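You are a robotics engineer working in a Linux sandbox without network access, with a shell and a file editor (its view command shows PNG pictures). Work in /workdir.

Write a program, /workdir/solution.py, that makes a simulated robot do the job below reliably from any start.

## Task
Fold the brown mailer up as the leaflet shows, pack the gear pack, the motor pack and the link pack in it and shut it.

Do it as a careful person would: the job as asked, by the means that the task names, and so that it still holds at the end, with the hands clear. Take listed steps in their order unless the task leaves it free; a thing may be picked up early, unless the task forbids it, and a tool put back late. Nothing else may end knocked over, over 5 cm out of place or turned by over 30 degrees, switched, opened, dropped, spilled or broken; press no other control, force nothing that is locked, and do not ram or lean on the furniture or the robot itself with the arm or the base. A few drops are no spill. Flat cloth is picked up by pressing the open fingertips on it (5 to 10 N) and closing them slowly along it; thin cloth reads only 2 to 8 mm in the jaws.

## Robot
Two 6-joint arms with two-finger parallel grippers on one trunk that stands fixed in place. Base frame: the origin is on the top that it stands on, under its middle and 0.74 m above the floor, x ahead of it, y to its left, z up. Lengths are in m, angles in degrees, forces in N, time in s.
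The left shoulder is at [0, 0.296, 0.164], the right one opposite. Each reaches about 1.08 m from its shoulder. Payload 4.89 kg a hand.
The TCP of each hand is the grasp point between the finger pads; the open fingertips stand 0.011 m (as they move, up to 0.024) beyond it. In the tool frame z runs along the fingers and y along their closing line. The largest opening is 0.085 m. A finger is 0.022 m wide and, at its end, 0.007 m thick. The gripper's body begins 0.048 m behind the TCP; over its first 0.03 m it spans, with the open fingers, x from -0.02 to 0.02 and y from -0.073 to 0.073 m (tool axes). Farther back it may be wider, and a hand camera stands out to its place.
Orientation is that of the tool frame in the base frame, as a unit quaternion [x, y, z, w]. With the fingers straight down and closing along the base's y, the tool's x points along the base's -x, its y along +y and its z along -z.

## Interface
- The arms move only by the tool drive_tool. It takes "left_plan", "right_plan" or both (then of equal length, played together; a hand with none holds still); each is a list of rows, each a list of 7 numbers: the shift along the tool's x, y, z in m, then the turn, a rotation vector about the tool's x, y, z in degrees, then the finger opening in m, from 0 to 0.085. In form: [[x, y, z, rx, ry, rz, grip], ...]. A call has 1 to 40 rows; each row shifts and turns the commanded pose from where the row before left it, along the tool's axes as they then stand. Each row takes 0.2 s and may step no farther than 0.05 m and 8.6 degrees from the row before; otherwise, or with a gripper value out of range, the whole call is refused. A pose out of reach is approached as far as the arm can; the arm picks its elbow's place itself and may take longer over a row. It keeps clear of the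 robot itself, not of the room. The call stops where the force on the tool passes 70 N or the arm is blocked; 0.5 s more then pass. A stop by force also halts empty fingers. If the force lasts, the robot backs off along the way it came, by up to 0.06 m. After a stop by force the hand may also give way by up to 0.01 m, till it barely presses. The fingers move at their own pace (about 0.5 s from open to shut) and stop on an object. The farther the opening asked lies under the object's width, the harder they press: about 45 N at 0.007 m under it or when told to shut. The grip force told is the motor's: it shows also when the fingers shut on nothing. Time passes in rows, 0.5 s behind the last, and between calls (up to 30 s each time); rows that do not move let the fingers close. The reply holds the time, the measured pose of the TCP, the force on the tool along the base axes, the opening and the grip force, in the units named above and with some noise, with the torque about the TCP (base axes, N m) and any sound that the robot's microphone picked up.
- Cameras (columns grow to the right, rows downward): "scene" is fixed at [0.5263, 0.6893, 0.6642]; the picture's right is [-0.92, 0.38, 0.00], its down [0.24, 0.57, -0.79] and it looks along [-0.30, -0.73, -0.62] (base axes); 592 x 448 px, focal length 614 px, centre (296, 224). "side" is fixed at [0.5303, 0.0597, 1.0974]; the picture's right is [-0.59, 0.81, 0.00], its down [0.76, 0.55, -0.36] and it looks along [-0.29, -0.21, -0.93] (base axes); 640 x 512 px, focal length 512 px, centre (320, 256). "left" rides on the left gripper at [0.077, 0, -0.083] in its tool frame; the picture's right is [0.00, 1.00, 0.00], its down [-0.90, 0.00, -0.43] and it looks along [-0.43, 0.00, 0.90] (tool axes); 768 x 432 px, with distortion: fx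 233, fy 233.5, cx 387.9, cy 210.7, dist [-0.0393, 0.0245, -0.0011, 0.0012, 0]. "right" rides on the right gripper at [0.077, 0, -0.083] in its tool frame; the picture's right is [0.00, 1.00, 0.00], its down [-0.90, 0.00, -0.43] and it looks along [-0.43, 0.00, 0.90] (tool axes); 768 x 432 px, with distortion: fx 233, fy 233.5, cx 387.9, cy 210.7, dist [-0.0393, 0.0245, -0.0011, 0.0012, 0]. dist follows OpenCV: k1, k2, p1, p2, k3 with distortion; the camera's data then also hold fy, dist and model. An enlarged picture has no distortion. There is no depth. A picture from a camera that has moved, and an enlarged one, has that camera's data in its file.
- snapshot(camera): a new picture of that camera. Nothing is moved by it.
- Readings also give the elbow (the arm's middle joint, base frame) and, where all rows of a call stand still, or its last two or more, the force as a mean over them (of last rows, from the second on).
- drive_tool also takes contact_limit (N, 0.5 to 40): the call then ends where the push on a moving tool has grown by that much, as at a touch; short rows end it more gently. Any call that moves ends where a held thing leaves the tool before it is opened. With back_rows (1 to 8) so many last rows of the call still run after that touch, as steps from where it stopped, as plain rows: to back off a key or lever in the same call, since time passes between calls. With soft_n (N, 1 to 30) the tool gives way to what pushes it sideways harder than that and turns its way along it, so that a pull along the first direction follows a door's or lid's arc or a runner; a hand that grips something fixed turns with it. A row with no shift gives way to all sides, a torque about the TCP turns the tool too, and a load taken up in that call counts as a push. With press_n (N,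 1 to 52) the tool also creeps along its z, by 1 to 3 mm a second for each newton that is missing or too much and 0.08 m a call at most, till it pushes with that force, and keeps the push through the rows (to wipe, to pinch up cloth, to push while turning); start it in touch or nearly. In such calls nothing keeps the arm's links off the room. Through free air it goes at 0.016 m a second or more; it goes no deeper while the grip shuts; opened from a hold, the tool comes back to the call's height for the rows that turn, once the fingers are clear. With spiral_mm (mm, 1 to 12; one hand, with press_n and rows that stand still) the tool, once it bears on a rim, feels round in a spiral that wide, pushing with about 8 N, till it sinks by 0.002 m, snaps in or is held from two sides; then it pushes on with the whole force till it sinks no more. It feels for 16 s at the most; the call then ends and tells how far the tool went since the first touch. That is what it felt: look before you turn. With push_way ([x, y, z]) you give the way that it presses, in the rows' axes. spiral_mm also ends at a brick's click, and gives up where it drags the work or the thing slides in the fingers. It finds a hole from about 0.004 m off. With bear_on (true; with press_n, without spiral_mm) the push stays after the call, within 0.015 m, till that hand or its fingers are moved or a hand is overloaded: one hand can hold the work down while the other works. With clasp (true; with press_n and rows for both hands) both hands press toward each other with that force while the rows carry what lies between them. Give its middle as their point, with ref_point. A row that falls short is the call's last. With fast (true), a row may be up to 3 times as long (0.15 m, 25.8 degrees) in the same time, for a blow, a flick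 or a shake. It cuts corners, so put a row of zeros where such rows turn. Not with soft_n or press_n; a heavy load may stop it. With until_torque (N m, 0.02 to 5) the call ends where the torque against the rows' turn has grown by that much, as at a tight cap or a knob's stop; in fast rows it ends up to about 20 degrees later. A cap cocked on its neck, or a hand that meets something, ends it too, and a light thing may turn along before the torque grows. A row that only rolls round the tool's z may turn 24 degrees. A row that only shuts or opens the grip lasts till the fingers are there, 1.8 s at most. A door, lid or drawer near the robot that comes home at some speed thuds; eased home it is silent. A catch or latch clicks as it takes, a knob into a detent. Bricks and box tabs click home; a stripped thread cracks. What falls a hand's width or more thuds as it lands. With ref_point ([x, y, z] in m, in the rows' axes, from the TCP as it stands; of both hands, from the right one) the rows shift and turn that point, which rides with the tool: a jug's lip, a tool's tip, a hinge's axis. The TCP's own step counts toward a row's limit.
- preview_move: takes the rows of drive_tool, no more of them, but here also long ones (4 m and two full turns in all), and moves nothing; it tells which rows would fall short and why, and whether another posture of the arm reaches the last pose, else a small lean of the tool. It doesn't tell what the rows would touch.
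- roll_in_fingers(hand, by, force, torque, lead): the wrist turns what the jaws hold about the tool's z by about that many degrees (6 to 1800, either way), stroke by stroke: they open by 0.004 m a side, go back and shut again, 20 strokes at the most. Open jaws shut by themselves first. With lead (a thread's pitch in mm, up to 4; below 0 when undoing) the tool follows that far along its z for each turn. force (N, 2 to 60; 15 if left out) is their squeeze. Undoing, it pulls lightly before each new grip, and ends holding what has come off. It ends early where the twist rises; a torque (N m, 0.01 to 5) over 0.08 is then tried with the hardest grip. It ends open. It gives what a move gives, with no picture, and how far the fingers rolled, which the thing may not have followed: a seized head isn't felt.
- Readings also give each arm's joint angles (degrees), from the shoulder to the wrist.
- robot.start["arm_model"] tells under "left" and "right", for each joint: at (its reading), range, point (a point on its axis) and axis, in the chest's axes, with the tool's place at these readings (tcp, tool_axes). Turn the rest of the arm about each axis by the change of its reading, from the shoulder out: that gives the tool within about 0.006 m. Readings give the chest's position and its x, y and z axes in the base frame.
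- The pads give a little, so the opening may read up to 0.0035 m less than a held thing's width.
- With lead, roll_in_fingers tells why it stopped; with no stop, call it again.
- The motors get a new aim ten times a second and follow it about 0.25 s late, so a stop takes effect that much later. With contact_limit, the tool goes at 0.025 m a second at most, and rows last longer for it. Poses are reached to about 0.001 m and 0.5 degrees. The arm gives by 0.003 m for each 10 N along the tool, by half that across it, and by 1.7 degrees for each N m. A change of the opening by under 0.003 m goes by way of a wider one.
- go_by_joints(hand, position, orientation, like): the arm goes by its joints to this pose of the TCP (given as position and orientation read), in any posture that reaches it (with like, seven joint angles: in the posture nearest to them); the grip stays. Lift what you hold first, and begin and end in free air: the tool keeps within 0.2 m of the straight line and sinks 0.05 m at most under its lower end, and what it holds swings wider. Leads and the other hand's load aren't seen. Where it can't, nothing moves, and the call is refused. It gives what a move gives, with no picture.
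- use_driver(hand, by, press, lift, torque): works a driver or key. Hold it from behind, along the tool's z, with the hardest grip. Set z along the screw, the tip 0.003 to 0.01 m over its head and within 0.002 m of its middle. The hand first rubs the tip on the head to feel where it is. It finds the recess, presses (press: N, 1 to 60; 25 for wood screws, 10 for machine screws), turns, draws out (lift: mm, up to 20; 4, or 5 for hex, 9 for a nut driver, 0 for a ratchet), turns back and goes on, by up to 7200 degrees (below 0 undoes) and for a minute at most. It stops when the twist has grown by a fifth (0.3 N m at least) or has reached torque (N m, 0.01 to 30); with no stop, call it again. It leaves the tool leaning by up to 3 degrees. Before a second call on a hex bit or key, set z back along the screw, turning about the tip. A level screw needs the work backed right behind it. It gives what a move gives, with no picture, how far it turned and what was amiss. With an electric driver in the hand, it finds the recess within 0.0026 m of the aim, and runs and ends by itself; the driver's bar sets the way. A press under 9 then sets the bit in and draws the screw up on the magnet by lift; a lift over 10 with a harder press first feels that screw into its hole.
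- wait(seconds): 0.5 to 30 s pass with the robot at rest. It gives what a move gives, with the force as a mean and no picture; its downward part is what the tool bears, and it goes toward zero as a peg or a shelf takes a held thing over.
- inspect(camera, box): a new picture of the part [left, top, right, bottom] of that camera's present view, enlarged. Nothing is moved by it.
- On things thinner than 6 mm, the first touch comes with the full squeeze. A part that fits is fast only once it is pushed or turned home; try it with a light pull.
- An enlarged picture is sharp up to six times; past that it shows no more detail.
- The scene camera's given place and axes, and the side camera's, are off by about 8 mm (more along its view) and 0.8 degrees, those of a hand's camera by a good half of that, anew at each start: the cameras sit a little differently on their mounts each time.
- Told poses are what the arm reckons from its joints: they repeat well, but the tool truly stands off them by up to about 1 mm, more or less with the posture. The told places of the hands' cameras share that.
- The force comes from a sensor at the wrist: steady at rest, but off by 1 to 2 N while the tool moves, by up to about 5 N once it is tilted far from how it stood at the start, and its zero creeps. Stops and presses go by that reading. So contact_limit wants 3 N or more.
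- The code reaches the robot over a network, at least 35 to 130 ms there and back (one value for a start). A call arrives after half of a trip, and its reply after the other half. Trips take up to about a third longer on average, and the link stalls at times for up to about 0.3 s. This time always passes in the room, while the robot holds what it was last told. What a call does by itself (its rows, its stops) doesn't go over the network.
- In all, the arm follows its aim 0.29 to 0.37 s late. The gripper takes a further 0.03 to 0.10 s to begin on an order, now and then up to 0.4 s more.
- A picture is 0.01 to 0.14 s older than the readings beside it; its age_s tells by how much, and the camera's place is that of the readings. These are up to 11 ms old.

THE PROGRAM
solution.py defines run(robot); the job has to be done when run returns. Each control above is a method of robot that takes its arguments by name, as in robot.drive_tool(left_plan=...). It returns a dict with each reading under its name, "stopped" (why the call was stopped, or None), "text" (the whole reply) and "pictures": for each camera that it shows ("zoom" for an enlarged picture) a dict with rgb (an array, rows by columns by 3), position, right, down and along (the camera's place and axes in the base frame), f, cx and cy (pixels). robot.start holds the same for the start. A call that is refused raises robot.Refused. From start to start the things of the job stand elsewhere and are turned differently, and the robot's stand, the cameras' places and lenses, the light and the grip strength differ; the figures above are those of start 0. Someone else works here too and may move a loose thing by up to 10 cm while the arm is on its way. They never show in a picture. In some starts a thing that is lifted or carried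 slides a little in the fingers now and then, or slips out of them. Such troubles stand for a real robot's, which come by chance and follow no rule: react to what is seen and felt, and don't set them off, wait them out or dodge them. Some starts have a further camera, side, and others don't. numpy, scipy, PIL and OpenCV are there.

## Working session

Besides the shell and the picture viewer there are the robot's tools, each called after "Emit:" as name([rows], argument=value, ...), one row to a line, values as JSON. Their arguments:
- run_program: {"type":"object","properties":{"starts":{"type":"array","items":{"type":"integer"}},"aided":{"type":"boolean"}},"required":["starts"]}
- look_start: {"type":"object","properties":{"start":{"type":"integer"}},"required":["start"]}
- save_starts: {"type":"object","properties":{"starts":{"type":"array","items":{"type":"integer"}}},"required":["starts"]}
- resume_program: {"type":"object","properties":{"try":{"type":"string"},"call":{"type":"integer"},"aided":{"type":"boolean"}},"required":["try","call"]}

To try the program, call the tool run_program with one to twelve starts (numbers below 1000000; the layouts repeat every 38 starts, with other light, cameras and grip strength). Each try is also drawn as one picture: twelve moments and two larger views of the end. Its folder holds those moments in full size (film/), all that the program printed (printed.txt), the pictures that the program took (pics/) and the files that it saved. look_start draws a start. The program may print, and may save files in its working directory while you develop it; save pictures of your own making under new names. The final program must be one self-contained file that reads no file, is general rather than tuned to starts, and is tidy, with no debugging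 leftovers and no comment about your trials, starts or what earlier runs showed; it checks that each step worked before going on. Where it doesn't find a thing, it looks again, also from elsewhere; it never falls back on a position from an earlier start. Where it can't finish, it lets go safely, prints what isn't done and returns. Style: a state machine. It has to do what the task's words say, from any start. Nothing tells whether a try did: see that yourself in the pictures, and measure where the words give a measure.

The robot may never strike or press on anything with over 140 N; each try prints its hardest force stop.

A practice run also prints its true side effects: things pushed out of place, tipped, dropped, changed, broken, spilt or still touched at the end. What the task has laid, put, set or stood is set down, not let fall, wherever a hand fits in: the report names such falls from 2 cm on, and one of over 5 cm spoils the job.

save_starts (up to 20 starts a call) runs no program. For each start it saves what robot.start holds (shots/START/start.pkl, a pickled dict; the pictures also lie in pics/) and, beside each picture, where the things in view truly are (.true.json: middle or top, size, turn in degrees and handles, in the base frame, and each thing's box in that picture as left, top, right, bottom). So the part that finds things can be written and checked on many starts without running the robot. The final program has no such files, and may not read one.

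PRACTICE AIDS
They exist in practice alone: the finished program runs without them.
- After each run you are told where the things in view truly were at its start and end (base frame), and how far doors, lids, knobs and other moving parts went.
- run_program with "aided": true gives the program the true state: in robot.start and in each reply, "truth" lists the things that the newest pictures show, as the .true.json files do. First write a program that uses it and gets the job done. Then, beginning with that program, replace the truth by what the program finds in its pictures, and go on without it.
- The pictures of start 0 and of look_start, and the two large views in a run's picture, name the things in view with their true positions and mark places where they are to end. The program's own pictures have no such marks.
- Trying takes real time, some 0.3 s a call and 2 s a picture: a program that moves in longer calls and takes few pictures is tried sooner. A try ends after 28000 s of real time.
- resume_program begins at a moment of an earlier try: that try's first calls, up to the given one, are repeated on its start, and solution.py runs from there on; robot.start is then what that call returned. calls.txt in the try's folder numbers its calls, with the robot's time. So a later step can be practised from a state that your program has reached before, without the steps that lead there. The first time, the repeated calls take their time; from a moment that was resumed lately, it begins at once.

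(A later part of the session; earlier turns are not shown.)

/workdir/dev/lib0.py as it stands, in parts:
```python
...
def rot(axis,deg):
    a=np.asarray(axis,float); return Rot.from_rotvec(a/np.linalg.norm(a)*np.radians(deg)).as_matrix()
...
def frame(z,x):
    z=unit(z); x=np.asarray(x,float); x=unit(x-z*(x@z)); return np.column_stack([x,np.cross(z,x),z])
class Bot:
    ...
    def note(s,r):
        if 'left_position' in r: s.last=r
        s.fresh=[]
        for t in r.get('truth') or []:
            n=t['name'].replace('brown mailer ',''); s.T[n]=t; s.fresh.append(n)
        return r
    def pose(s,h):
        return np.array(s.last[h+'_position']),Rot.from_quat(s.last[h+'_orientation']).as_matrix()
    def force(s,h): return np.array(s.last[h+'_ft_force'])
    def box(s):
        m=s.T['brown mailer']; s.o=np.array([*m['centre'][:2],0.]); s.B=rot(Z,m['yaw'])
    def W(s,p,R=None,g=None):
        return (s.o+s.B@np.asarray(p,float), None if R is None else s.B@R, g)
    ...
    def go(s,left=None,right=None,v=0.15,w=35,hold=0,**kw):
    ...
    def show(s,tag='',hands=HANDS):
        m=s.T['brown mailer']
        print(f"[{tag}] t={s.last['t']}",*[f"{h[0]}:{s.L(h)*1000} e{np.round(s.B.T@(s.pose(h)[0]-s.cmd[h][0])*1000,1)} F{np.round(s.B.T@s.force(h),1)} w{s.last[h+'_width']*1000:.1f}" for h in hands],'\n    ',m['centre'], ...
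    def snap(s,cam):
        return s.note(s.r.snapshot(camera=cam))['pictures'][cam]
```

```bash
cd /workdir; grep -v "^     \[" runs/004_start6/printed.txt | cut -c1-400 | head -80; cat runs/004_start6/calls.txt | cut -c1-200; ls runs/004_start6/pics
```

```text
3.9065399169921875 t: 3.0
left_position: [0.3435, -0.0253, 0.2505]
left_orientation: [0.043, 0.999, 0.0, -0.002]
left_ft_force: [0.6, 0.6, -0.4]
left_ft_torque: [-0.07, 0.1, 0.01]
left_width: 0.0
left_grip_force: 25.5
left_joint angles: [42.8, 4.2, 0.0, 99.9, 103.9, 89.9, 37.7]
left_elbow: [0.0781, 0.3939, 0.5881]
right_position: [0.3163, -0.3448, 0.2001]
right_orientation: [0.042, 0.999, 0.001, -0.001]
right_ft_force: [0.4, -0.4, 0.5]
right_ft_torque: [0.11, 0.07, 0.0]
right_width: 0.0852
right_grip_force: 0.1
right_joint angles: [-13.8, -37.0, 0.0, 136.0, 98.9, 89.9, -9.0]
right_elbow: [-0.1869, -0.352, 0.503]
left joints allow a turn about the tool's z of: [210.0, -130.0]
right joints allow a turn about the tool's z of: [180.0, -160.0]
chest position: [-0.0001, -0.0001, 0.1642]
chest axes: [[1.0, -0.0001, 0.0], [0.0001, 1.0, 0.0], [0.0, 0.0, 1.0]] []
[over] t=3.0 l:[ 49.8159   0.845  250.5   ] e[-0.2  0.8  0.5] F[ 0.7 -0.5 -0.4] w0.0 r:[-270.8389    0.0952  200.1   ] e[-0.8  0.1  0.1] F[-0.4 -0.4  0.5] w85.2 
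1.4294428825378418
[snap] t=3.0 l:[ 49.8159   0.845  250.5   ] e[-0.2  0.8  0.5] F[ 0.7 -0.5 -0.4] w0.0 r:[-270.8389    0.0952  200.1   ] e[-0.8  0.1  0.1] F[-0.4 -0.4  0.5] w85.2 
[snap] t=3.0 l:[ 49.8159   0.845  250.5   ] e[-0.2  0.8  0.5] F[ 0.7 -0.5 -0.4] w0.0 r:[-270.8389    0.0952  200.1   ] e[-0.8  0.1  0.1] F[-0.4 -0.4  0.5] w85.2 
[low] t=5.4 l:[49.7599  0.3381 49.5   ] e[-0.2  0.3 -0.5] F[ 0.1 -0.1 -0.7] w0.0 r:[-330.5831    0.2889   50.    ] e[-0.6  0.3  0. ] F[-0.2 -0.5  0.1] w85.2 
STOP stopped in row 14 (left hand): the force on the tool changed by as much as was asked; the commanded pose now lies on the row's line, as far along as the tool got
t: 9.1
left_position: [0.3445, -0.0257, 0.0265]
left_orientation: [0.043, 0.999, -0.001, -0.002]
left_ft_force: [0.2, 0.3, 0.9]
left_ft_torque: [-0.01, 0.02, 0.03]
left_width: 0.0
left_grip_force: 23.2
left_joint angles: [42.7, 20.8, 0.0, 117.5, 138.2, 89.7, 37.6]
left_elbow: [0.1659, 0.313, 0.561]
right_position: [0.3109, -0.4043, 0.0501]
right_orientation: [0.042, 0.999, 0.001, -0.002]
right_ft_force: [0.0, -0.4, 0.1]
right_ft_torque: [0.09, 0.01, 0.03]
right_width: 0.0852
right_grip_force: 0.1
right_joint angles: [-28.6, -25.8, 0.0, 156.2, 130.2, 90.0, -23.7]
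right_elbow: [-0.0991, -0.3249, 0.5472]
left joints allow a turn about the tool's z of: [210.0, -130.0]
chest position: [-0.0001, -0.0001, 0.1642]
chest axes: [[1.0, 0.0, 0.0], [0.0, 1.0, 0.0], [0.0, 0.0, 1.0]]
stopped in row 14 (left hand): the force on the tool changed by as much as was asked; the commanded pose now lies on the row's line, as far along as the tool got 4.6756978034973145
[touch] t=9.1 l:[49.5046 -0.1861 26.5   ] e[0. 0. 0.] F[ 0.3 -0.2  0.9] w0.0 r:[-330.5831    0.2889   50.1   ] e[-0.6  0.3  0.1] F[-0.4 -0.   0.1] w85.2 
[hold] t=10.7 l:[49.5046 -0.1861 26.6   ] e[0.  0.  0.1] F[ 0.5 -0.3  0.4] w0.0 r:[-330.5831    0.2889   50.1   ] e[-0.6  0.3  0.1] F[-0.4 -0.1 -0.2] w85.2 
[low] t=12.2 r:[-330.0377    0.9389   30.6   ] e[-0.   0.9  0.6] F[-0.4 -0.3 -0.1] w85.2 
[touch] t=19.1 r:[-330.2021    0.523    23.5   ] e[-0.2  0.5 23.5] F[-0.1 -0.   0.3] w85.2 
[low] t=20.6 r:[-330.3192    0.7135   53.6   ] e[-0.3  0.7 23.6] F[-0.3 -0.2 -0.1] w60.0 
[touch] t=27.4 r:[-330.3578    0.0075   23.3   ] e[-0.4  0.  23.3] F[-0.3 -0.3  0.3] w60.0 
[low] t=29.0 r:[-330.2669    0.1158   53.7   ] e[-0.3  0.1 23.7] F[-0.5 -0.5 -0.2] w40.1 
[touch] t=35.8 r:[-330.2494   -0.0835   23.7   ] e[-0.2 -0.1 23.7] F[-0.5 -0.2  0.1] w40.1 
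[low] t=37.3 r:[-330.176     0.2241   53.8   ] e[-0.2  0.2 23.8] F[-0.1  0.1 -0.3] w19.9 
STOP stopped in row 30 (right hand): the force on the tool changed by as much as was asked; the commanded pose now lies on the row's line, as far along as the tool got
[touch] t=44.3 r:[-330.232    -0.2827   23.8   ] e[0. 0. 0.] F[-0.1  0.2  0.3] w19.9 
[low] t=45.9 r:[-329.7301    0.8654   30.3   ] e[0.3 0.9 0.3] F[-0.6 -0.6 -0.5] w0.0 
[touch] t=52.6 r:[-329.8211    0.7571   25.2   ] e[ 0.2  0.8 25.2] F[ 0.  -0.4  0. ] w0.0 
1 3.0 s drive_tool
2 3.1 s snapshot
3 3.2 s snapshot
4 5.4 s drive_tool
5 5.5 s snapshot
6 5.6 s snapshot
7 9.1 s drive_tool
8 10.7 s drive_tool
9 12.2 s drive_tool
10 19.1 s drive_tool
11 20.6 s drive_tool
12 27.4 s drive_tool
13 29.0 s drive_tool
14 35.8 s drive_tool
15 37.3 s drive_tool
16 44.3 s drive_tool
17 45.9 s drive_tool
18 52.6 s drive_tool
000_left.json
000_left.png
000_right.json
000_right.png
000_scene.json
000_scene.png
000_side.json
000_side.png
002_left.json
002_left.png
003_right.json
003_right.png
006_left.json
006_left.png
007_right.json
007_right.png
```

```bash
cd /workdir; cat > dev/e.py <<'E'
def run(robot):
    b=Bot(robot); b.box(); W=b.W
    D=frame(-Z,Y)
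    print(robot.preview_move(right_plan=[[0,0,0.002,0,0,0,0.085]]*15)['text'])
    r=b.go(right=W([-0.33,0,0.0]),v=0.005,contact_limit=3); b.show('touch',['right']); print(r['text']); b.cmd['right']=b.pose('right')
    print({k:v for k,v in r.items() if k not in('truth','text')})
    r=b.go(right=W([-0.33,0,0.013]),v=0.005); b.show('touch',['right']); print(r['text'].split('chest axes')[1]); b.cmd['right']=b.pose('right')
    b.snap('scene')
E
cat dev/lib0.py dev/e.py > solution.py
```

```text
(no output)
```

Emit:
resume_program(try="004_start6", call=9, aided=true)

```text
start 6: the program ran to its end; ended at 22 s after 4 calls; force stops 0; side effects: order is still touched; picture: runs/005_start6/film.png
truly, at the start (base frame, m): brown mailer middle [0.34, -0.075, 0.002], turned 85.0 degrees; gear pack middle [0.234, -0.441, 0.008], turned -88.0 degrees; brown mailer inside top [0.336, -0.074, 0.003], turned 85.0 degrees; motor pack middle [0.138, 0.247, 0.009], turned -72.0 degrees; link pack middle [0.317, 0.303, 0.008], turned 161.0 degrees; brown mailer left front ear middle [0.43, -0.218, 0.002], turned to -0.0 degrees (shut 90.0, open 0.0); brown mailer right front ear middle [0.454, 0.051, 0.002], turned to -0.0 degrees (shut 90.0, open 0.0); brown mailer right inner wall middle [0.361, 0.149, 0.002], turned to 0.0 degrees (shut 90.0, open 0.0); brown mailer front wall middle [0.443, -0.084, 0.002], turned to 0.0 degrees (shut 90.0, open 0.0); brown mailer right wall top middle [0.357, 0.109, 0.002], turned to 0.0 degrees (shut 90.0, open 0.0); brown mailer left inner wall middle [0.32, -0.298, 0.002], turned to 0.0 degrees (shut 90.0, open 0.0); brown mailer left wall top middle [0.324, -0.259, 0.002], turned to 0.0 degrees (shut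 90.0, open 0.0); brown mailer left outer wall middle [0.328, -0.219, 0.002], turned to 0.0 degrees (shut 90.0, open 0.0); brown mailer right outer wall middle [0.353, 0.07, 0.002], turned to -0.0 degrees (shut 90.0, open 0.0)
truly, at the end (base frame, m): brown mailer middle [0.34, -0.075, 0.002], turned 85.0 degrees; gear pack middle [0.234, -0.441, 0.008], turned -88.0 degrees; brown mailer inside top [0.336, -0.074, 0.003], turned 85.0 degrees; motor pack middle [0.138, 0.247, 0.009], turned -72.0 degrees; link pack middle [0.317, 0.303, 0.008], turned 161.0 degrees; brown mailer right outer wall middle [0.353, 0.07, 0.002], turned to 0.0 degrees (shut 90.0, open 0.0); brown mailer left inner wall middle [0.32, -0.298, 0.002], turned to 0.0 degrees (shut 90.0, open 0.0); brown mailer back wall middle [0.238, -0.065, 0.002], turned to -0.0 degrees (shut 90.0, open 0.0); brown mailer front wall middle [0.443, -0.084, 0.002], turned to 0.0 degrees (shut 90.0, open 0.0); brown mailer right back ear middle [0.251, 0.069, 0.002], turned to 0.0 degrees (shut 90.0, open 0.0); brown mailer right front ear middle [0.454, 0.051, 0.002], turned to 0.0 degrees (shut 90.0, open 0.0); brown mailer right wall top middle [0.357, 0.109, 0.002], turned to -0.0 degrees (shut 90.0, open 0.0); brown mailer left wall top middle [0.324, -0.259, 0.002], turned to 0.0 degrees (shut 90.0, open 0.0); brown mailer right inner wall middle [0.36, 0.149, 0.002], turned to 0.0 degrees (shut 90.0, open 0.0); brown mailer left outer wall middle [0.328, -0.219, 0.002], turned to -0.0 degrees (shut 90.0, open 0.0); brown mailer left back ear middle [0.227, -0.2, 0.002], turned to 0.0 degrees (shut 90.0, open 0.0)
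truly, parts that move: brown mailer left front ear turns from 90 (shut) to 0 (open) degrees: -0 at the start, -0 to -0 on the way, -0 at the end; brown mailer right front ear turns from 90 (shut) to 0 (open) degrees: -0 at the start, -0 to -0 on the way, 0 at the end; brown mailer right inner wall turns from 90 (shut) to 0 (open) degrees: 0 at the start, 0 to 0 on the way, 0 at the end; brown mailer front wall turns from 90 (shut) to 0 (open) degrees: 0 at the start, 0 to 0 on the way, 0 at the end; brown mailer right wall top turns from 90 (shut) to 0 (open) degrees: 0 at the start, 0 to 0 on the way, -0 at the end; brown mailer left inner wall turns from 90 (shut) to 0 (open) degrees: 0 at the start, 0 to 0 on the way, 0 at the end; brown mailer left wall top turns from 90 (shut) to 0 (open) degrees: 0 at the start, 0 to 0 on the way, 0 at the end; brown mailer left outer wall turns from 90 (shut) to 0 (open) degrees: 0 at the start, 0 to 0 on the way, -0 at the end
every row is in reach
[touch] t=19.4 r:[-330.085     0.3325   23.5   ] e[-0.1  0.3 23.5] F[-0.3 -0.2  0.4] w85.2 
     [0.34, -0.075, 0.002] 85.0 0 {'right outer wall': 0.0, 'left inner wall': 0.0, 'back wall': -0.0, 'front wall': 0.0, 'right back ear': 0.0, 'right front ear': 0.0, 'right wall top': -0.0, 'left wall top': 0.0, 'right inner wall': 0.0, 'left outer wall': -0.0, 'left back ear': 0.0}
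t: 19.4
left_position: [0.3444, -0.0258, 0.027]
left_orientation: [0.043, 0.999, -0.001, -0.002]
left_ft_force: [-0.2, -0.2, 0.5]
left_ft_torque: [0.04, -0.01, 0.02]
left_width: 0.0
left_grip_force: 23.1
left_joint angles: [42.7, 20.8, 0.0, 117.5, 138.1, 89.7, 37.6]
left_elbow: [0.166, 0.3129, 0.561]
right_position: [0.3109, -0.4038, 0.0235]
right_orientation: [0.042, 0.999, 0.001, -0.002]
right_ft_force: [0.2, -0.3, 0.4]
right_ft_torque: [0.08, 0.04, 0.0]
right_width: 0.0852
right_grip_force: 0.0
right_joint angles: [-28.5, -19.1, 0.0, 159.0, 139.6, 90.0, -23.7]
right_elbow: [-0.0588, -0.347, 0.566]
right joints allow a turn about the tool's z of: [0.0, -150.0]
chest position: [-0.0001, -0.0001, 0.1642]
chest axes: [[1.0, 0.0, 0.0], [0.0, 1.0, 0.0], [0.0, 0.0, 1.0]]
{'stopped': None, 't': 19.4, 'left_position': [0.3444, -0.0258, 0.027], 'left_orientation': [0.043, 0.999, -0.001, -0.002], 'left_ft_force': [-0.2, -0.2, 0.5], 'left_ft_torque': [0.04, -0.01, 0.02], 'left_width': 0.0, 'left_grip_force': 23.1, 'left_joint angles': [42.7, 20.8, 0.0, 117.5, 138.1, 89.7, 37.6], 'left_elbow': [0.166, 0.3129, 0.561], 'right_position': [0.3109, -0.4038, 0.0235], 'right_orientation': [0.042, 0.999, 0.001, -0.002], 'right_ft_force': [0.2, -0.3, 0.4], 'right_ft_torque': [0.08, 0.04, 0.0], 'right_width': 0.0852, 'right_grip_force': 0.0, 'right_joint angles': [-28.5, -19.1, 0.0, 159.0, 139.6, 90.0, -23.7], 'right_elbow': [-0.0588, -0.347, 0.566], "right joints allow a turn about the tool's z of": [0.0, -150.0], 'chest position': [-0.0001, -0.0001, 0.1642], 'chest axes': [[1.0, 0.0, 0.0], [0.0, 1.0, 0.0], [0.0, 0.0, 1.0]], 'pictures': {}}
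[touch] t=22.3 r:[-330.085     0.3325   23.5   ] e[-0.1  0.3 10.5] F[-0.3 -0.1  0.2] w85.2 
     [0.34, -0.075, 0.002] 85.0 0 {'right outer wall': 0.0, 'left inner wall': 0.0, 'back wall': -0.0, 'front wall': 0.0, 'right back ear': 0.0, 'right front ear': 0.0, 'right wall top': -0.0, 'left wall top': 0.0, 'right inner wall': 0.0, 'left outer wall': -0.0, 'left back ear': 0.0}
: [[1.0, 0.0, 0.0], [0.0, 1.0, 0.0], [0.0, 0.0, 1.0]]
```

View /workdir/runs/004_start6/pics/002_left.png

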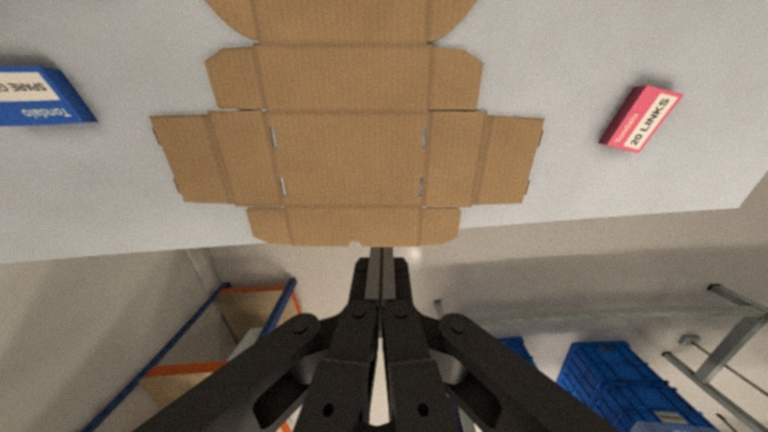

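```bash
cd /workdir; ls . dev runs; cat > dev/e.py <<'E'
def run(robot):
    b=Bot(robot); b.box(); W=b.W
    D=frame(-Z,Y)
    b.go(left=W([0.30,0,0.2],D,0.085),right=W([-0.03,0,0.25],D,0.0))
    b.snap('right')
    b.go(left=W([0.32,0,0.04],D,0.085),right=W([-0.03,0,0.04],D,0.0)); b.show('low')
    for g in (0.085,0.07,0.05,0.03,0.015,0.0):
        b.go(left=W([0.32,0,0.028],D,g),hold=3)
        r=b.go(left=W([0.32,0,0.005]),v=0.005,contact_limit=3); b.show('touch',['left']); b.cmd['left']=b.pose('left')
        b.go(left=W([0.32,0,0.028],D,g))
    b.go(right=W([-0.03,0,0.0235]),v=0.02,hold=3); b.show('press',['right'])
    b.go(left=W([0.28,0,0.0245],D,0.0),hold=3); b.show('ready',['left'])
    b.go(left=W([0.255,0,0.0245],D,0.0),v=0.004,contact_limit=3); b.show('edge')
    b.go(left=(None,),hold=3); b.show('edge')
    b.snap('left')
E
cat dev/lib0.py dev/e.py > solution.py
```

```text
.:
dev
pics
runs
shots
solution.py
start0

dev:
e.py
lib0.py

runs:
003_start16
004_start6
005_start6
```

Emit:
run_program(starts=[6], aided=true)

```text
start 6: the program ran to its end; ended at 50 s after 26 calls; force stops 0; side effects: order is still touched; order right inner is still touched; picture: runs/006_start6/film.png
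truly, at the start (base frame, m): brown mailer middle [0.34, -0.075, 0.002], turned 85.0 degrees; gear pack middle [0.234, -0.441, 0.008], turned -88.0 degrees; brown mailer inside top [0.336, -0.074, 0.003], turned 85.0 degrees; motor pack middle [0.138, 0.247, 0.009], turned -72.0 degrees; link pack middle [0.317, 0.303, 0.008], turned 161.0 degrees; brown mailer left front ear middle [0.43, -0.218, 0.002], turned to -0.0 degrees (shut 90.0, open 0.0); brown mailer right front ear middle [0.454, 0.051, 0.002], turned to -0.0 degrees (shut 90.0, open 0.0); brown mailer right inner wall middle [0.361, 0.149, 0.002], turned to 0.0 degrees (shut 90.0, open 0.0); brown mailer front wall middle [0.443, -0.084, 0.002], turned to 0.0 degrees (shut 90.0, open 0.0); brown mailer right wall top middle [0.357, 0.109, 0.002], turned to 0.0 degrees (shut 90.0, open 0.0); brown mailer left inner wall middle [0.32, -0.298, 0.002], turned to 0.0 degrees (shut 90.0, open 0.0); brown mailer left wall top middle [0.324, -0.259, 0.002], turned to 0.0 degrees (shut 90.0, open 0.0); brown mailer left outer wall middle [0.328, -0.219, 0.002], turned to 0.0 degrees (shut 90.0, open 0.0); brown mailer right outer wall middle [0.353, 0.07, 0.002], turned to -0.0 degrees (shut 90.0, open 0.0)
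truly, at the end (base frame, m): brown mailer middle [0.341, -0.075, 0.002], turned 85.0 degrees; gear pack middle [0.234, -0.441, 0.008], turned -88.0 degrees; brown mailer inside top [0.337, -0.074, 0.003], turned 85.0 degrees; motor pack middle [0.138, 0.247, 0.009], turned -72.0 degrees; link pack middle [0.317, 0.303, 0.008], turned 161.0 degrees; brown mailer right inner wall middle [0.36, 0.149, 0.002], turned to -0.0 degrees (shut 90.0, open 0.0); brown mailer right wall top middle [0.357, 0.11, 0.002], turned to -0.0 degrees (shut 90.0, open 0.0); brown mailer back wall middle [0.238, -0.065, 0.002], turned to -0.0 degrees (shut 90.0, open 0.0); brown mailer front wall middle [0.443, -0.084, 0.002], turned to 0.0 degrees (shut 90.0, open 0.0); brown mailer left outer wall middle [0.328, -0.219, 0.002], turned to 0.0 degrees (shut 90.0, open 0.0); brown mailer right outer wall middle [0.353, 0.07, 0.002], turned to 0.0 degrees (shut 90.0, open 0.0); brown mailer left back ear middle [0.227, -0.2, 0.002], turned to 0.0 degrees (shut 90.0, open 0.0); brown mailer left front ear middle [0.43, -0.218, 0.002], turned to 0.0 degrees (shut 90.0, open 0.0); brown mailer left wall top middle [0.324, -0.259, 0.002], turned to -0.0 degrees (shut 90.0, open 0.0); brown mailer right back ear middle [0.251, 0.069, 0.002], turned to 0.0 degrees (shut 90.0, open 0.0); brown mailer right front ear middle [0.454, 0.051, 0.002], turned to 0.0 degrees (shut 90.0, open 0.0)
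truly, parts that move: brown mailer left front ear turns from 90 (shut) to 0 (open) degrees: -0 at the start, -0 to -0 on the way, 0 at the end; brown mailer right front ear turns from 90 (shut) to 0 (open) degrees: -0 at the start, -0 to -0 on the way, 0 at the end; brown mailer right inner wall turns from 90 (shut) to 0 (open) degrees: 0 at the start, 0 to 0 on the way, -0 at the end; brown mailer front wall turns from 90 (shut) to 0 (open) degrees: 0 at the start, 0 to 0 on the way, 0 at the end; brown mailer right wall top turns from 90 (shut) to 0 (open) degrees: 0 at the start, 0 to 0 on the way, -0 at the end; brown mailer left inner wall turns from 90 (shut) to 0 (open) degrees: 0 at the start, 0 to 0 on the way, -0 at the end; brown mailer left wall top turns from 90 (shut) to 0 (open) degrees: 0 at the start, 0 to 0 on the way, -0 at the end; brown mailer left outer wall turns from 90 (shut) to 0 (open) degrees: 0 at the start, 0 to 0 on the way, 0 at the end
, 'right wall top': 0.0, 'left back ear': 0.0, 'left front ear': -0.0, 'left wall top': 0.0, 'right outer wall': -0.0, 'left inner wall': 0.0, 'right back ear': 0.0}
STOP stopped in row 7 (left hand): the force on the tool changed by as much as was asked; the commanded pose now lies on the row's line, as far along as the tool got
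[touch] t=37.7 l:[320.2999   0.2168  23.9   ] e[0. 0. 0.] F[ 0.2  0.3 -0.2] w0.0 
     [0.34, -0.075, 0.002] 85.0 0 {'right inner wall': 0.0, 'back wall': -0.0, 'front wall': 0.0, 'left outer wall': 0.0, 'right wall top': 0.0, 'left back ear': 0.0, 'left front ear': -0.0, 'left wall top': 0.0, 'right outer wall': -0.0, 'left inner wall': 0.0, 'right back ear': 0.0}
[press] t=41.1 r:[-30.0303   0.1834  26.6   ] e[-0.   0.2  3.1] F[-1.8  1.9  8.5] w0.0 
     [0.34, -0.075, 0.002] 85.0 0 {'right inner wall': -0.0, 'back wall': 0.0, 'front wall': 0.0, 'left outer wall': 0.0, 'right wall top': -0.0, 'left back ear': 0.0, 'left front ear': 0.0, 'left wall top': -0.0, 'right outer wall': 0.0, 'left inner wall': -0.0, 'right back ear': 0.0}
[ready] t=42.9 l:[280.2729  -0.0729  24.8   ] e[ 0.3 -0.1  0.3] F[ 0.1  0.3 -0.2] w0.0 
     [0.34, -0.075, 0.002] 85.0 0 {'right inner wall': -0.0, 'right wall top': -0.0, 'back wall': 0.0, 'front wall': 0.0, 'left outer wall': 0.0, 'right outer wall': 0.0, 'left back ear': 0.0, 'left front ear': 0.0, 'left wall top': -0.0, 'right back ear': 0.0, 'right front ear': 0.0}
STOP stopped in row 22 (left hand): the force on the tool changed by as much as was asked; the commanded pose now lies on the row's line, as far along as the tool got
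[edge] t=47.9 l:[264.4197  -0.1549  26.3   ] e[0. 0. 0.] F[-1.  -0.4  2. ] w0.0 r:[-30.0303   0.1834  26.7   ] e[-0.   0.2  3.2] F[-0.2 -0.2  1.2] w0.0 
     [0.341, -0.075, 0.002] 85.0 0 {'right inner wall': -0.0, 'right wall top': -0.0, 'back wall': 0.0, 'front wall': 0.0, 'left outer wall': 0.0, 'right outer wall': 0.0, 'left back ear': 0.0, 'left front ear': 0.0, 'left wall top': -0.0, 'right back ear': 0.0, 'right front ear': 0.0}
[edge] t=49.4 l:[264.6015   0.0618  26.    ] e[ 0.2  0.2 -0.3] F[-1.4 -1.5  3.6] w0.0 r:[-29.9306   0.1921  26.7   ] e[0.1 0.2 3.2] F[ 0.1 -0.3  0.9] w0.0 
     [0.341, -0.075, 0.002] 85.0 0 {'right inner wall': -0.0, 'right wall top': -0.0, 'back wall': -0.0, 'front wall': 0.0, 'left outer wall': 0.0, 'right outer wall': 0.0, 'left back ear': 0.0, 'left front ear': 0.0, 'left wall top': -0.0, 'right back ear': 0.0, 'right front ear': 0.0}
```

```bash
cd /workdir; grep -v "^     \[" runs/006_start6/printed.txt | grep -v STOP| cut -c1-200 | head -12; ls runs/006_start6/pics; python3 -c "
from PIL import Image
print(Image.open('runs/006_start6/film.png').size, Image.open('runs/006_start6/film/00_0s.png').size)"; ls runs/006_start6/film
```

```text
[low] t=5.5 l:[319.9749   0.4895  39.7   ] e[-0.   0.5 -0.3] F[ 0.  -0.4 -0.5] w85.2 r:[-30.2382   0.2656  40.6   ] e[-0.2  0.3  0.6] F[ 0.2 -0.4  0.1] w0.0 
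[touch] t=11.6 l:[319.828   -0.1256  10.7   ] e[0. 0. 0.] F[-0.3 -0.   0.5] w85.2 
[touch] t=17.9 l:[319.9102   0.0823  16.    ] e[0. 0. 0.] F[0.4 0.2 0.4] w70.3 
[touch] t=23.4 l:[319.7197  -0.0347  20.6   ] e[0. 0. 0.] F[ 0.4 -0.2  0.3] w50.4 
[touch] t=28.3 l:[319.9189  -0.0173  23.4   ] e[0. 0. 0.] F[0.3 0.  0.3] w30.5 
[touch] t=33.0 l:[319.828   -0.1256  24.2   ] e[0. 0. 0.] F[0.2 0.  0.1] w15.1 
[touch] t=37.7 l:[320.2999   0.2168  23.9   ] e[0. 0. 0.] F[ 0.2  0.3 -0.2] w0.0 
[press] t=41.1 r:[-30.0303   0.1834  26.6   ] e[-0.   0.2  3.1] F[-1.8  1.9  8.5] w0.0 
[ready] t=42.9 l:[280.2729  -0.0729  24.8   ] e[ 0.3 -0.1  0.3] F[ 0.1  0.3 -0.2] w0.0 
[edge] t=47.9 l:[264.4197  -0.1549  26.3   ] e[0. 0. 0.] F[-1.  -0.4  2. ] w0.0 r:[-30.0303   0.1834  26.7   ] e[-0.   0.2  3.2] F[-0.2 -0.2  1.2] w0.0 
[edge] t=49.4 l:[264.6015   0.0618  26.    ] e[ 0.2  0.2 -0.3] F[-1.4 -1.5  3.6] w0.0 r:[-29.9306   0.1921  26.7   ] e[0.1 0.2 3.2] F[ 0.1 -0.3  0.9] w0.0 
000_left.json
000_left.png
000_right.json
000_right.png
000_scene.json
000_scene.png
000_side.json
000_side.png
002_right.json
002_right.png
034_left.json
034_left.png
(1280, 1000) (640, 400)
00_0s.png
01_5s.png
02_12s.png
03_12s.png
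04_18s.png
05_23s.png
06_29s.png
07_36s.png
08_41s.png
09_41s.png
10_48s.png
11_50s.png
```

View /workdir/runs/006_start6/film.png

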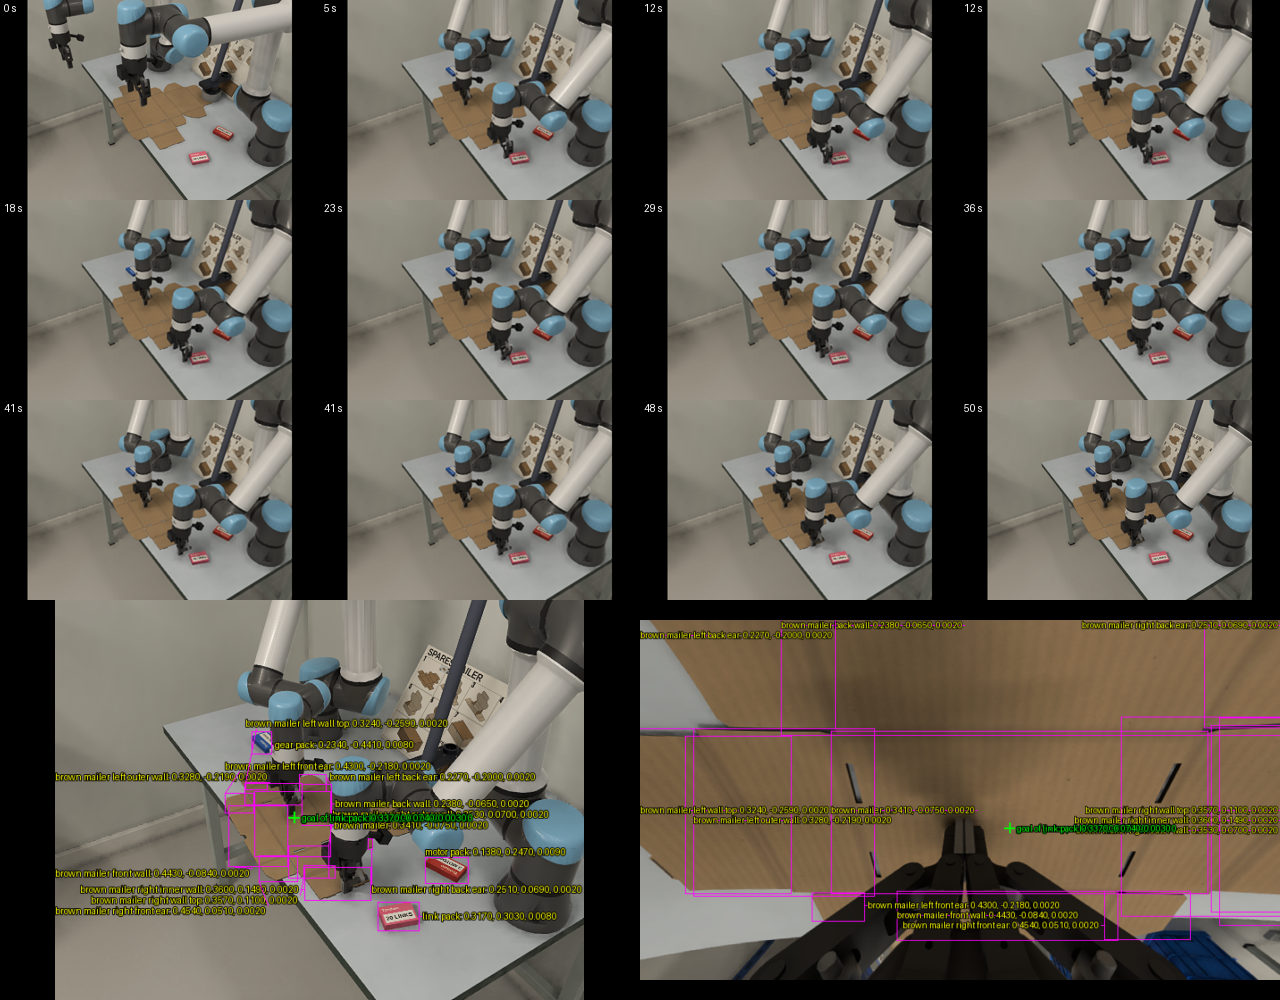

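```bash
cd /workdir; cat >> dev/lib0.py <<'E'
def ext(g): return float(np.interp(g,[0,.015,.03,.05,.07,.085],[.0239,.0242,.0234,.0206,.016,.0107]))
def tip(b,p,R,g,off=(0,0,0)):
    return b.W(np.asarray(p,float)-R@(np.array([0,0,ext(g)])+off),R,g)
def ang(b,*names): return {n:(b.T[n]['now'] if n in b.fresh else None) for n in names}
def quiet(): print(('.'*99+'\n')*0+' '*2600)
E
cat > dev/e.py <<'E'
def run(robot):
    b=Bot(robot); b.box(); W=b.W
    D=frame(-Z,Y)
    T=rot(X,50)@D
    b.go(left=W([0.30,0,0.1],D,0.0),right=W([-0.03,0,0.04],D,0.0))
    b.go(left=tip(b,[0.08,-0.17,0.05],T,0.0),right=W([-0.08,0.05,0.03],D,0.0))
    r=b.go(right=(None,),hold=6,press_n=10,bear_on=True); b.show('bear'); print(r['text'].split('chest axes')[1])
    for A in (20,45,70,90,110,130,150,170):
        b.go(left=[tip(b,[0.08,-0.16,-0.012],T,0.0),tip(b,[0.08,-0.138,-0.012],T,0.0),tip(b,[0.08,-0.136,0.012],T,0.0)],v=0.04)
        arc=[]
        for a in np.linspace(20,A,max(2,int(A/10))):
            c,s=np.cos(np.radians(a)),np.sin(np.radians(a))
            n=np.array([0,-s,-c]); d=abs(n@T[:,0])*0.011+0.0015
            arc.append(tip(b,np.array([0.08,-0.0665-0.06*c,0.0015+0.06*s])+n*d,T,0.0))
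        b.go(left=arc,v=0.05,hold=3); print(A,ang(b,'front wall','right front ear'),b.B.T@b.force('left'),b.B.T@b.force('right'),b.T['brown mailer']['tilt'])
        b.go(left=arc[::-1]+[tip(b,[0.08,-0.16,0.012],T,0.0)],v=0.08); print('  rel',ang(b,'front wall','right front ear'))
        if A in(90,170):
            b.note(robot.wait(seconds=8)); print('  wait',ang(b,'front wall','right front ear'))
    b.show('end');quiet()
E
cat dev/lib0.py dev/e.py > solution.py; tail -3 runs/006_start6/calls.txt
```

```text
24 47.9 s drive_tool
25 49.4 s drive_tool
26 49.6 s snapshot
```

Emit:
resume_program(try="006_start6", call=3, aided=true)

```text
start 6: the program ran to its end; ended at 113 s after 29 calls; force stops 0; side effects: order is still touched; picture: runs/007_start6/film.png
truly, at the start (base frame, m): brown mailer middle [0.34, -0.075, 0.002], turned 85.0 degrees; gear pack middle [0.234, -0.441, 0.008], turned -88.0 degrees; brown mailer inside top [0.336, -0.074, 0.003], turned 85.0 degrees; motor pack middle [0.138, 0.247, 0.009], turned -72.0 degrees; link pack middle [0.317, 0.303, 0.008], turned 161.0 degrees; brown mailer left front ear middle [0.43, -0.218, 0.002], turned to -0.0 degrees (shut 90.0, open 0.0); brown mailer right front ear middle [0.454, 0.051, 0.002], turned to -0.0 degrees (shut 90.0, open 0.0); brown mailer right inner wall middle [0.361, 0.149, 0.002], turned to 0.0 degrees (shut 90.0, open 0.0); brown mailer front wall middle [0.443, -0.084, 0.002], turned to 0.0 degrees (shut 90.0, open 0.0); brown mailer right wall top middle [0.357, 0.109, 0.002], turned to 0.0 degrees (shut 90.0, open 0.0); brown mailer left inner wall middle [0.32, -0.298, 0.002], turned to 0.0 degrees (shut 90.0, open 0.0); brown mailer left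 wall top middle [0.324, -0.259, 0.002], turned to 0.0 degrees (shut 90.0, open 0.0); brown mailer left outer wall middle [0.328, -0.219, 0.002], turned to 0.0 degrees (shut 90.0, open 0.0); brown mailer right outer wall middle [0.353, 0.07, 0.002], turned to -0.0 degrees (shut 90.0, open 0.0)
truly, at the end (base frame, m): brown mailer middle [0.333, -0.07, 0.002], turned 90.0 degrees; gear pack middle [0.234, -0.441, 0.008], turned -88.0 degrees; brown mailer inside top [0.329, -0.07, 0.003], turned 90.0 degrees; motor pack middle [0.138, 0.247, 0.009], turned -72.0 degrees; link pack middle [0.317, 0.303, 0.008], turned 161.0 degrees; brown mailer left back ear middle [0.231, -0.205, 0.002], turned to 0.6 degrees (shut 90.0, open 0.0); brown mailer left outer wall middle [0.333, -0.215, 0.002], turned to 0.1 degrees (shut 90.0, open 0.0); brown mailer back wall middle [0.23, -0.07, 0.002], turned to 0.0 degrees (shut 90.0, open 0.0); brown mailer front wall middle [0.436, -0.071, 0.002], turned to 0.4 degrees (shut 90.0, open 0.0); brown mailer left wall top middle [0.332, -0.255, 0.002], turned to -0.0 degrees (shut 90.0, open 0.0); brown mailer right front ear middle [0.436, 0.064, 0.002], turned to -0.0 degrees (shut 90.0, open 0.0); brown mailer left inner wall middle [0.332, -0.294, 0.002], turned to -0.0 degrees (shut 90.0, open 0.0); brown mailer left front ear middle [0.434, -0.206, 0.002], turned to -0.0 degrees (shut 90.0, open 0.0); brown mailer left lid wing middle [0.128, -0.194, 0.002], turned to 0.5 degrees (shut 90.0, open 0.0); brown mailer lid middle [0.129, -0.069, 0.002], turned to -0.0 degrees (shut 90.0, open 0.0); brown mailer right outer wall middle [0.334, 0.075, 0.002], turned to 0.0 degrees (shut 90.0, open 0.0)
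truly, parts that move: brown mailer left front ear turns from 90 (shut) to 0 (open) degrees: -0 at the start, -0 to -0 on the way, -0 at the end; brown mailer right front ear turns from 90 (shut) to 0 (open) degrees: -0 at the start, -0 to -0 on the way, -0 at the end; brown mailer right inner wall turns from 90 (shut) to 0 (open) degrees: 0 at the start, 0 to 0 on the way, -0 at the end; brown mailer front wall turns from 90 (shut) to 0 (open) degrees: 0 at the start, 0 to 12.9 on the way, 0.4 at the end; brown mailer right wall top turns from 90 (shut) to 0 (open) degrees: 0 at the start, 0 to 0 on the way, -0 at the end; brown mailer left inner wall turns from 90 (shut) to 0 (open) degrees: 0 at the start, 0 to 0 on the way, -0 at the end; brown mailer left wall top turns from 90 (shut) to 0 (open) degrees: 0 at the start, 0 to 0 on the way, -0 at the end; brown mailer left outer wall turns from 90 (shut) to 0 (open) degrees: 0 at the start, 0 to 1.9 on the way, 0.1 at the end
```

```bash
cd /workdir; cat > dev/p <<'E'
#!/bin/bash
d=$(ls -d /workdir/runs/*/ | tail -${1:-1}); for x in $d; do echo "== $x"; sed 's/ *$//' $x/printed.txt | cut -c1-${W:-420} | grep -v '^$'; done
E
chmod +x dev/p; dev/p
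```

```text
== /workdir/runs/007_start6/
[bear] t=11.8 l:[  78.7071 -188.2566   64.6   ] e[-1.3  0.1 -0.8] F[-0.7  0.4  0.2] w0.0 r:[-79.7472  49.8392  26.6   ] e[0. 0. 0.] F[-1.9  1.5  9.7] w0.0
     [0.34, -0.075, 0.002] 85.0 0 {'left back ear': 0.0, 'left outer wall': 0.0, 'back wall': 0.0, 'left wall top': -0.0, 'right front ear': -0.0, 'front wall': -0.0, 'left inner wall': -0.0, 'left lid wing': 0.0, 'left front ear': 0.0, 'lid': -0.0, 'right outer wall': -0.0}
: [[1.0, 0.0, 0.0001], [0.0, 1.0, -0.0001], [-0.0001, 0.0001, 1.0]]
20 {'front wall': 8.6, 'right front ear': -0.0} [ 1.0846 -3.2177 -1.8   ] [ 0.8506  5.1939 10.7   ] 5
  rel {'front wall': 0.6, 'right front ear': -0.0}
45 {'front wall': 12.9, 'right front ear': -0.0} [ 1.366  -2.9923 -2.4   ] [ 0.4957  4.6609 10.5   ] 9
  rel {'front wall': 0.5, 'right front ear': -0.0}
70 {'front wall': 0.5, 'right front ear': -0.0} [-0.3163  0.1731 -0.2   ] [-1.6337  1.4632 10.    ] 0
  rel {'front wall': 0.5, 'right front ear': -0.0}
90 {'front wall': 0.4, 'right front ear': -0.0} [-0.3898 -0.1345 -0.5   ] [-1.3175  1.2901  9.6   ] 0
  rel {'front wall': 0.4, 'right front ear': -0.0}
  wait {'front wall': 0.4, 'right front ear': -0.0}
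110 {'front wall': 0.4, 'right front ear': -0.0} [-0.7882 -0.1693 -0.2   ] [-1.1917  0.9999  9.6   ] 0
  rel {'front wall': 0.4, 'right front ear': -0.0}
130 {'front wall': 0.4, 'right front ear': -0.0} [-0.4545 -0.5417 -0.3   ] [-0.7845  0.9352  9.4   ] 0
  rel {'front wall': 0.4, 'right front ear': -0.0}
150 {'front wall': 0.4, 'right front ear': -0.0} [-0.9788 -0.2864 -0.5   ] [-0.8405  0.4284  9.7   ] 0
  rel {'front wall': 0.4, 'right front ear': -0.0}
170 {'front wall': 0.4, 'right front ear': -0.0} [-0.8231  0.2291 -0.2   ] [-0.7496  0.5367  9.7   ] 0
  rel {'front wall': 0.4, 'right front ear': -0.0}
  wait {'front wall': 0.4, 'right front ear': -0.0}
[end] t=113.1 l:[  79.6163 -179.1427   28.8   ] e[-0.4 -0.8  1.4] F[-0.4 -0.   0.2] w0.0 r:[-79.2579  49.9824  26.6   ] e[0.5 0.1 0. ] F[-0.5  0.6  9.8] w0.0
     [0.333, -0.07, 0.002] 90.0 0 {'left back ear': 0.6, 'left outer wall': 0.1, 'back wall': 0.0, 'front wall': 0.4, 'left wall top': -0.0, 'right front ear': -0.0, 'left inner wall': -0.0, 'left front ear': -0.0, 'left lid wing': 0.5, 'lid': -0.0, 'right outer wall': 0.0}
```

View /workdir/runs/007_start6/film.png

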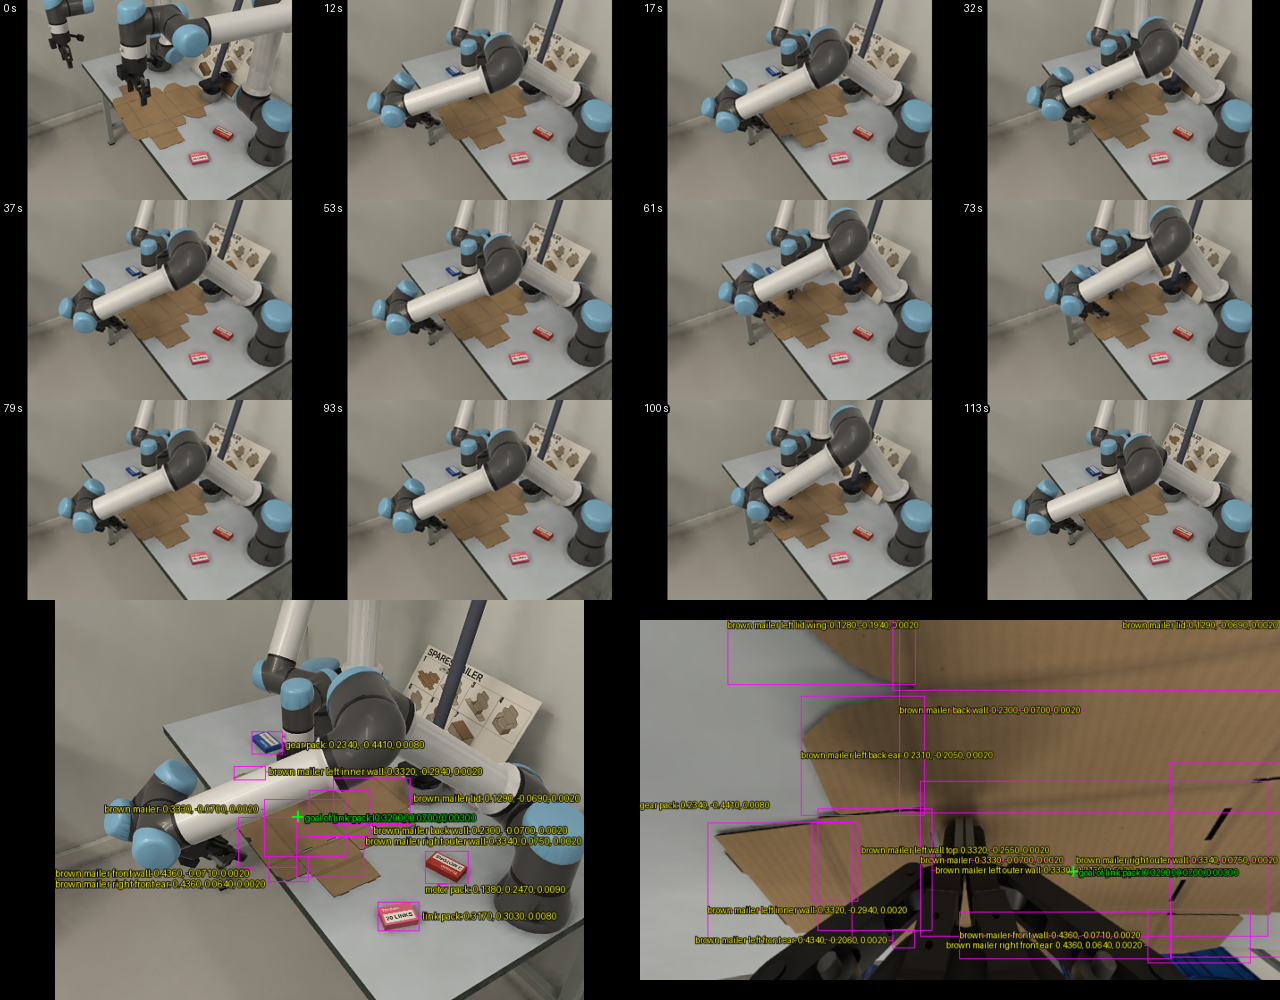

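```bash
cd /workdir
cat > dev/e.py <<'E'
def run(robot):
    b=Bot(robot); b.box(); W=b.W
    D=frame(-Z,Y)
    T=rot(X,60)@D
    H=rot(X,-25)@D
    b.go(left=W([0.30,0,0.1],D,0.0),right=W([-0.03,0,0.04],D,0.085))
    b.go(left=tip(b,[0.03,-0.17,0.05],T,0.0),right=tip(b,[0,-0.05,0.006],H,0.085,[0.011,0,0]))
    r=b.go(right=(None,),hold=6,press_n=15,bear_on=True,push_way=list(H.T@-Z)); b.show('bear')
    for A in (20,45,70,90,110,125):
        b.go(left=[tip(b,[0.03,-0.16,-0.02],T,0.0,[0.011,0,0]),tip(b,[0.03,-0.125,-0.004],T,0.0,[0.011,0,0]),tip(b,[0.03,-0.125,0.022],T,0.0,[0.011,0,0])][:3 if A<50 else 0]+[tip(b,[0.03,-0.125,0.022],T,0.0,[0.011,0,0])],v=0.04)
        arc=[]
        for a in np.linspace(22,A,max(2,int(A/10))):
            c,s=np.cos(np.radians(a)),np.sin(np.radians(a))
            n=np.array([0,-s,-c])
            arc.append(tip(b,np.array([0.03,-0.0665-0.06*c,0.0015+0.06*s])+n*0.0015,T,0.0,[0.011,0,0]))
        b.go(left=arc,v=0.05,hold=3); print(A,ang(b,'front wall'),b.B.T@b.force('left'),b.B.T@b.force('right'),b.T['brown mailer']['tilt'],b.T['brown mailer']['centre'])
        b.go(left=arc[::-1]+[tip(b,[0.03,-0.16,0.022],T,0.0,[0.011,0,0])],v=0.08); print('  rel',ang(b,'front wall'),b.B.T@b.force('left'))
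        if A in(90,125):
            b.note(robot.wait(seconds=8)); print('  wait',ang(b,'front wall'))
    b.show('end');quiet()
E
cat dev/lib0.py dev/e.py > solution.py
```

```text
(no output)
```

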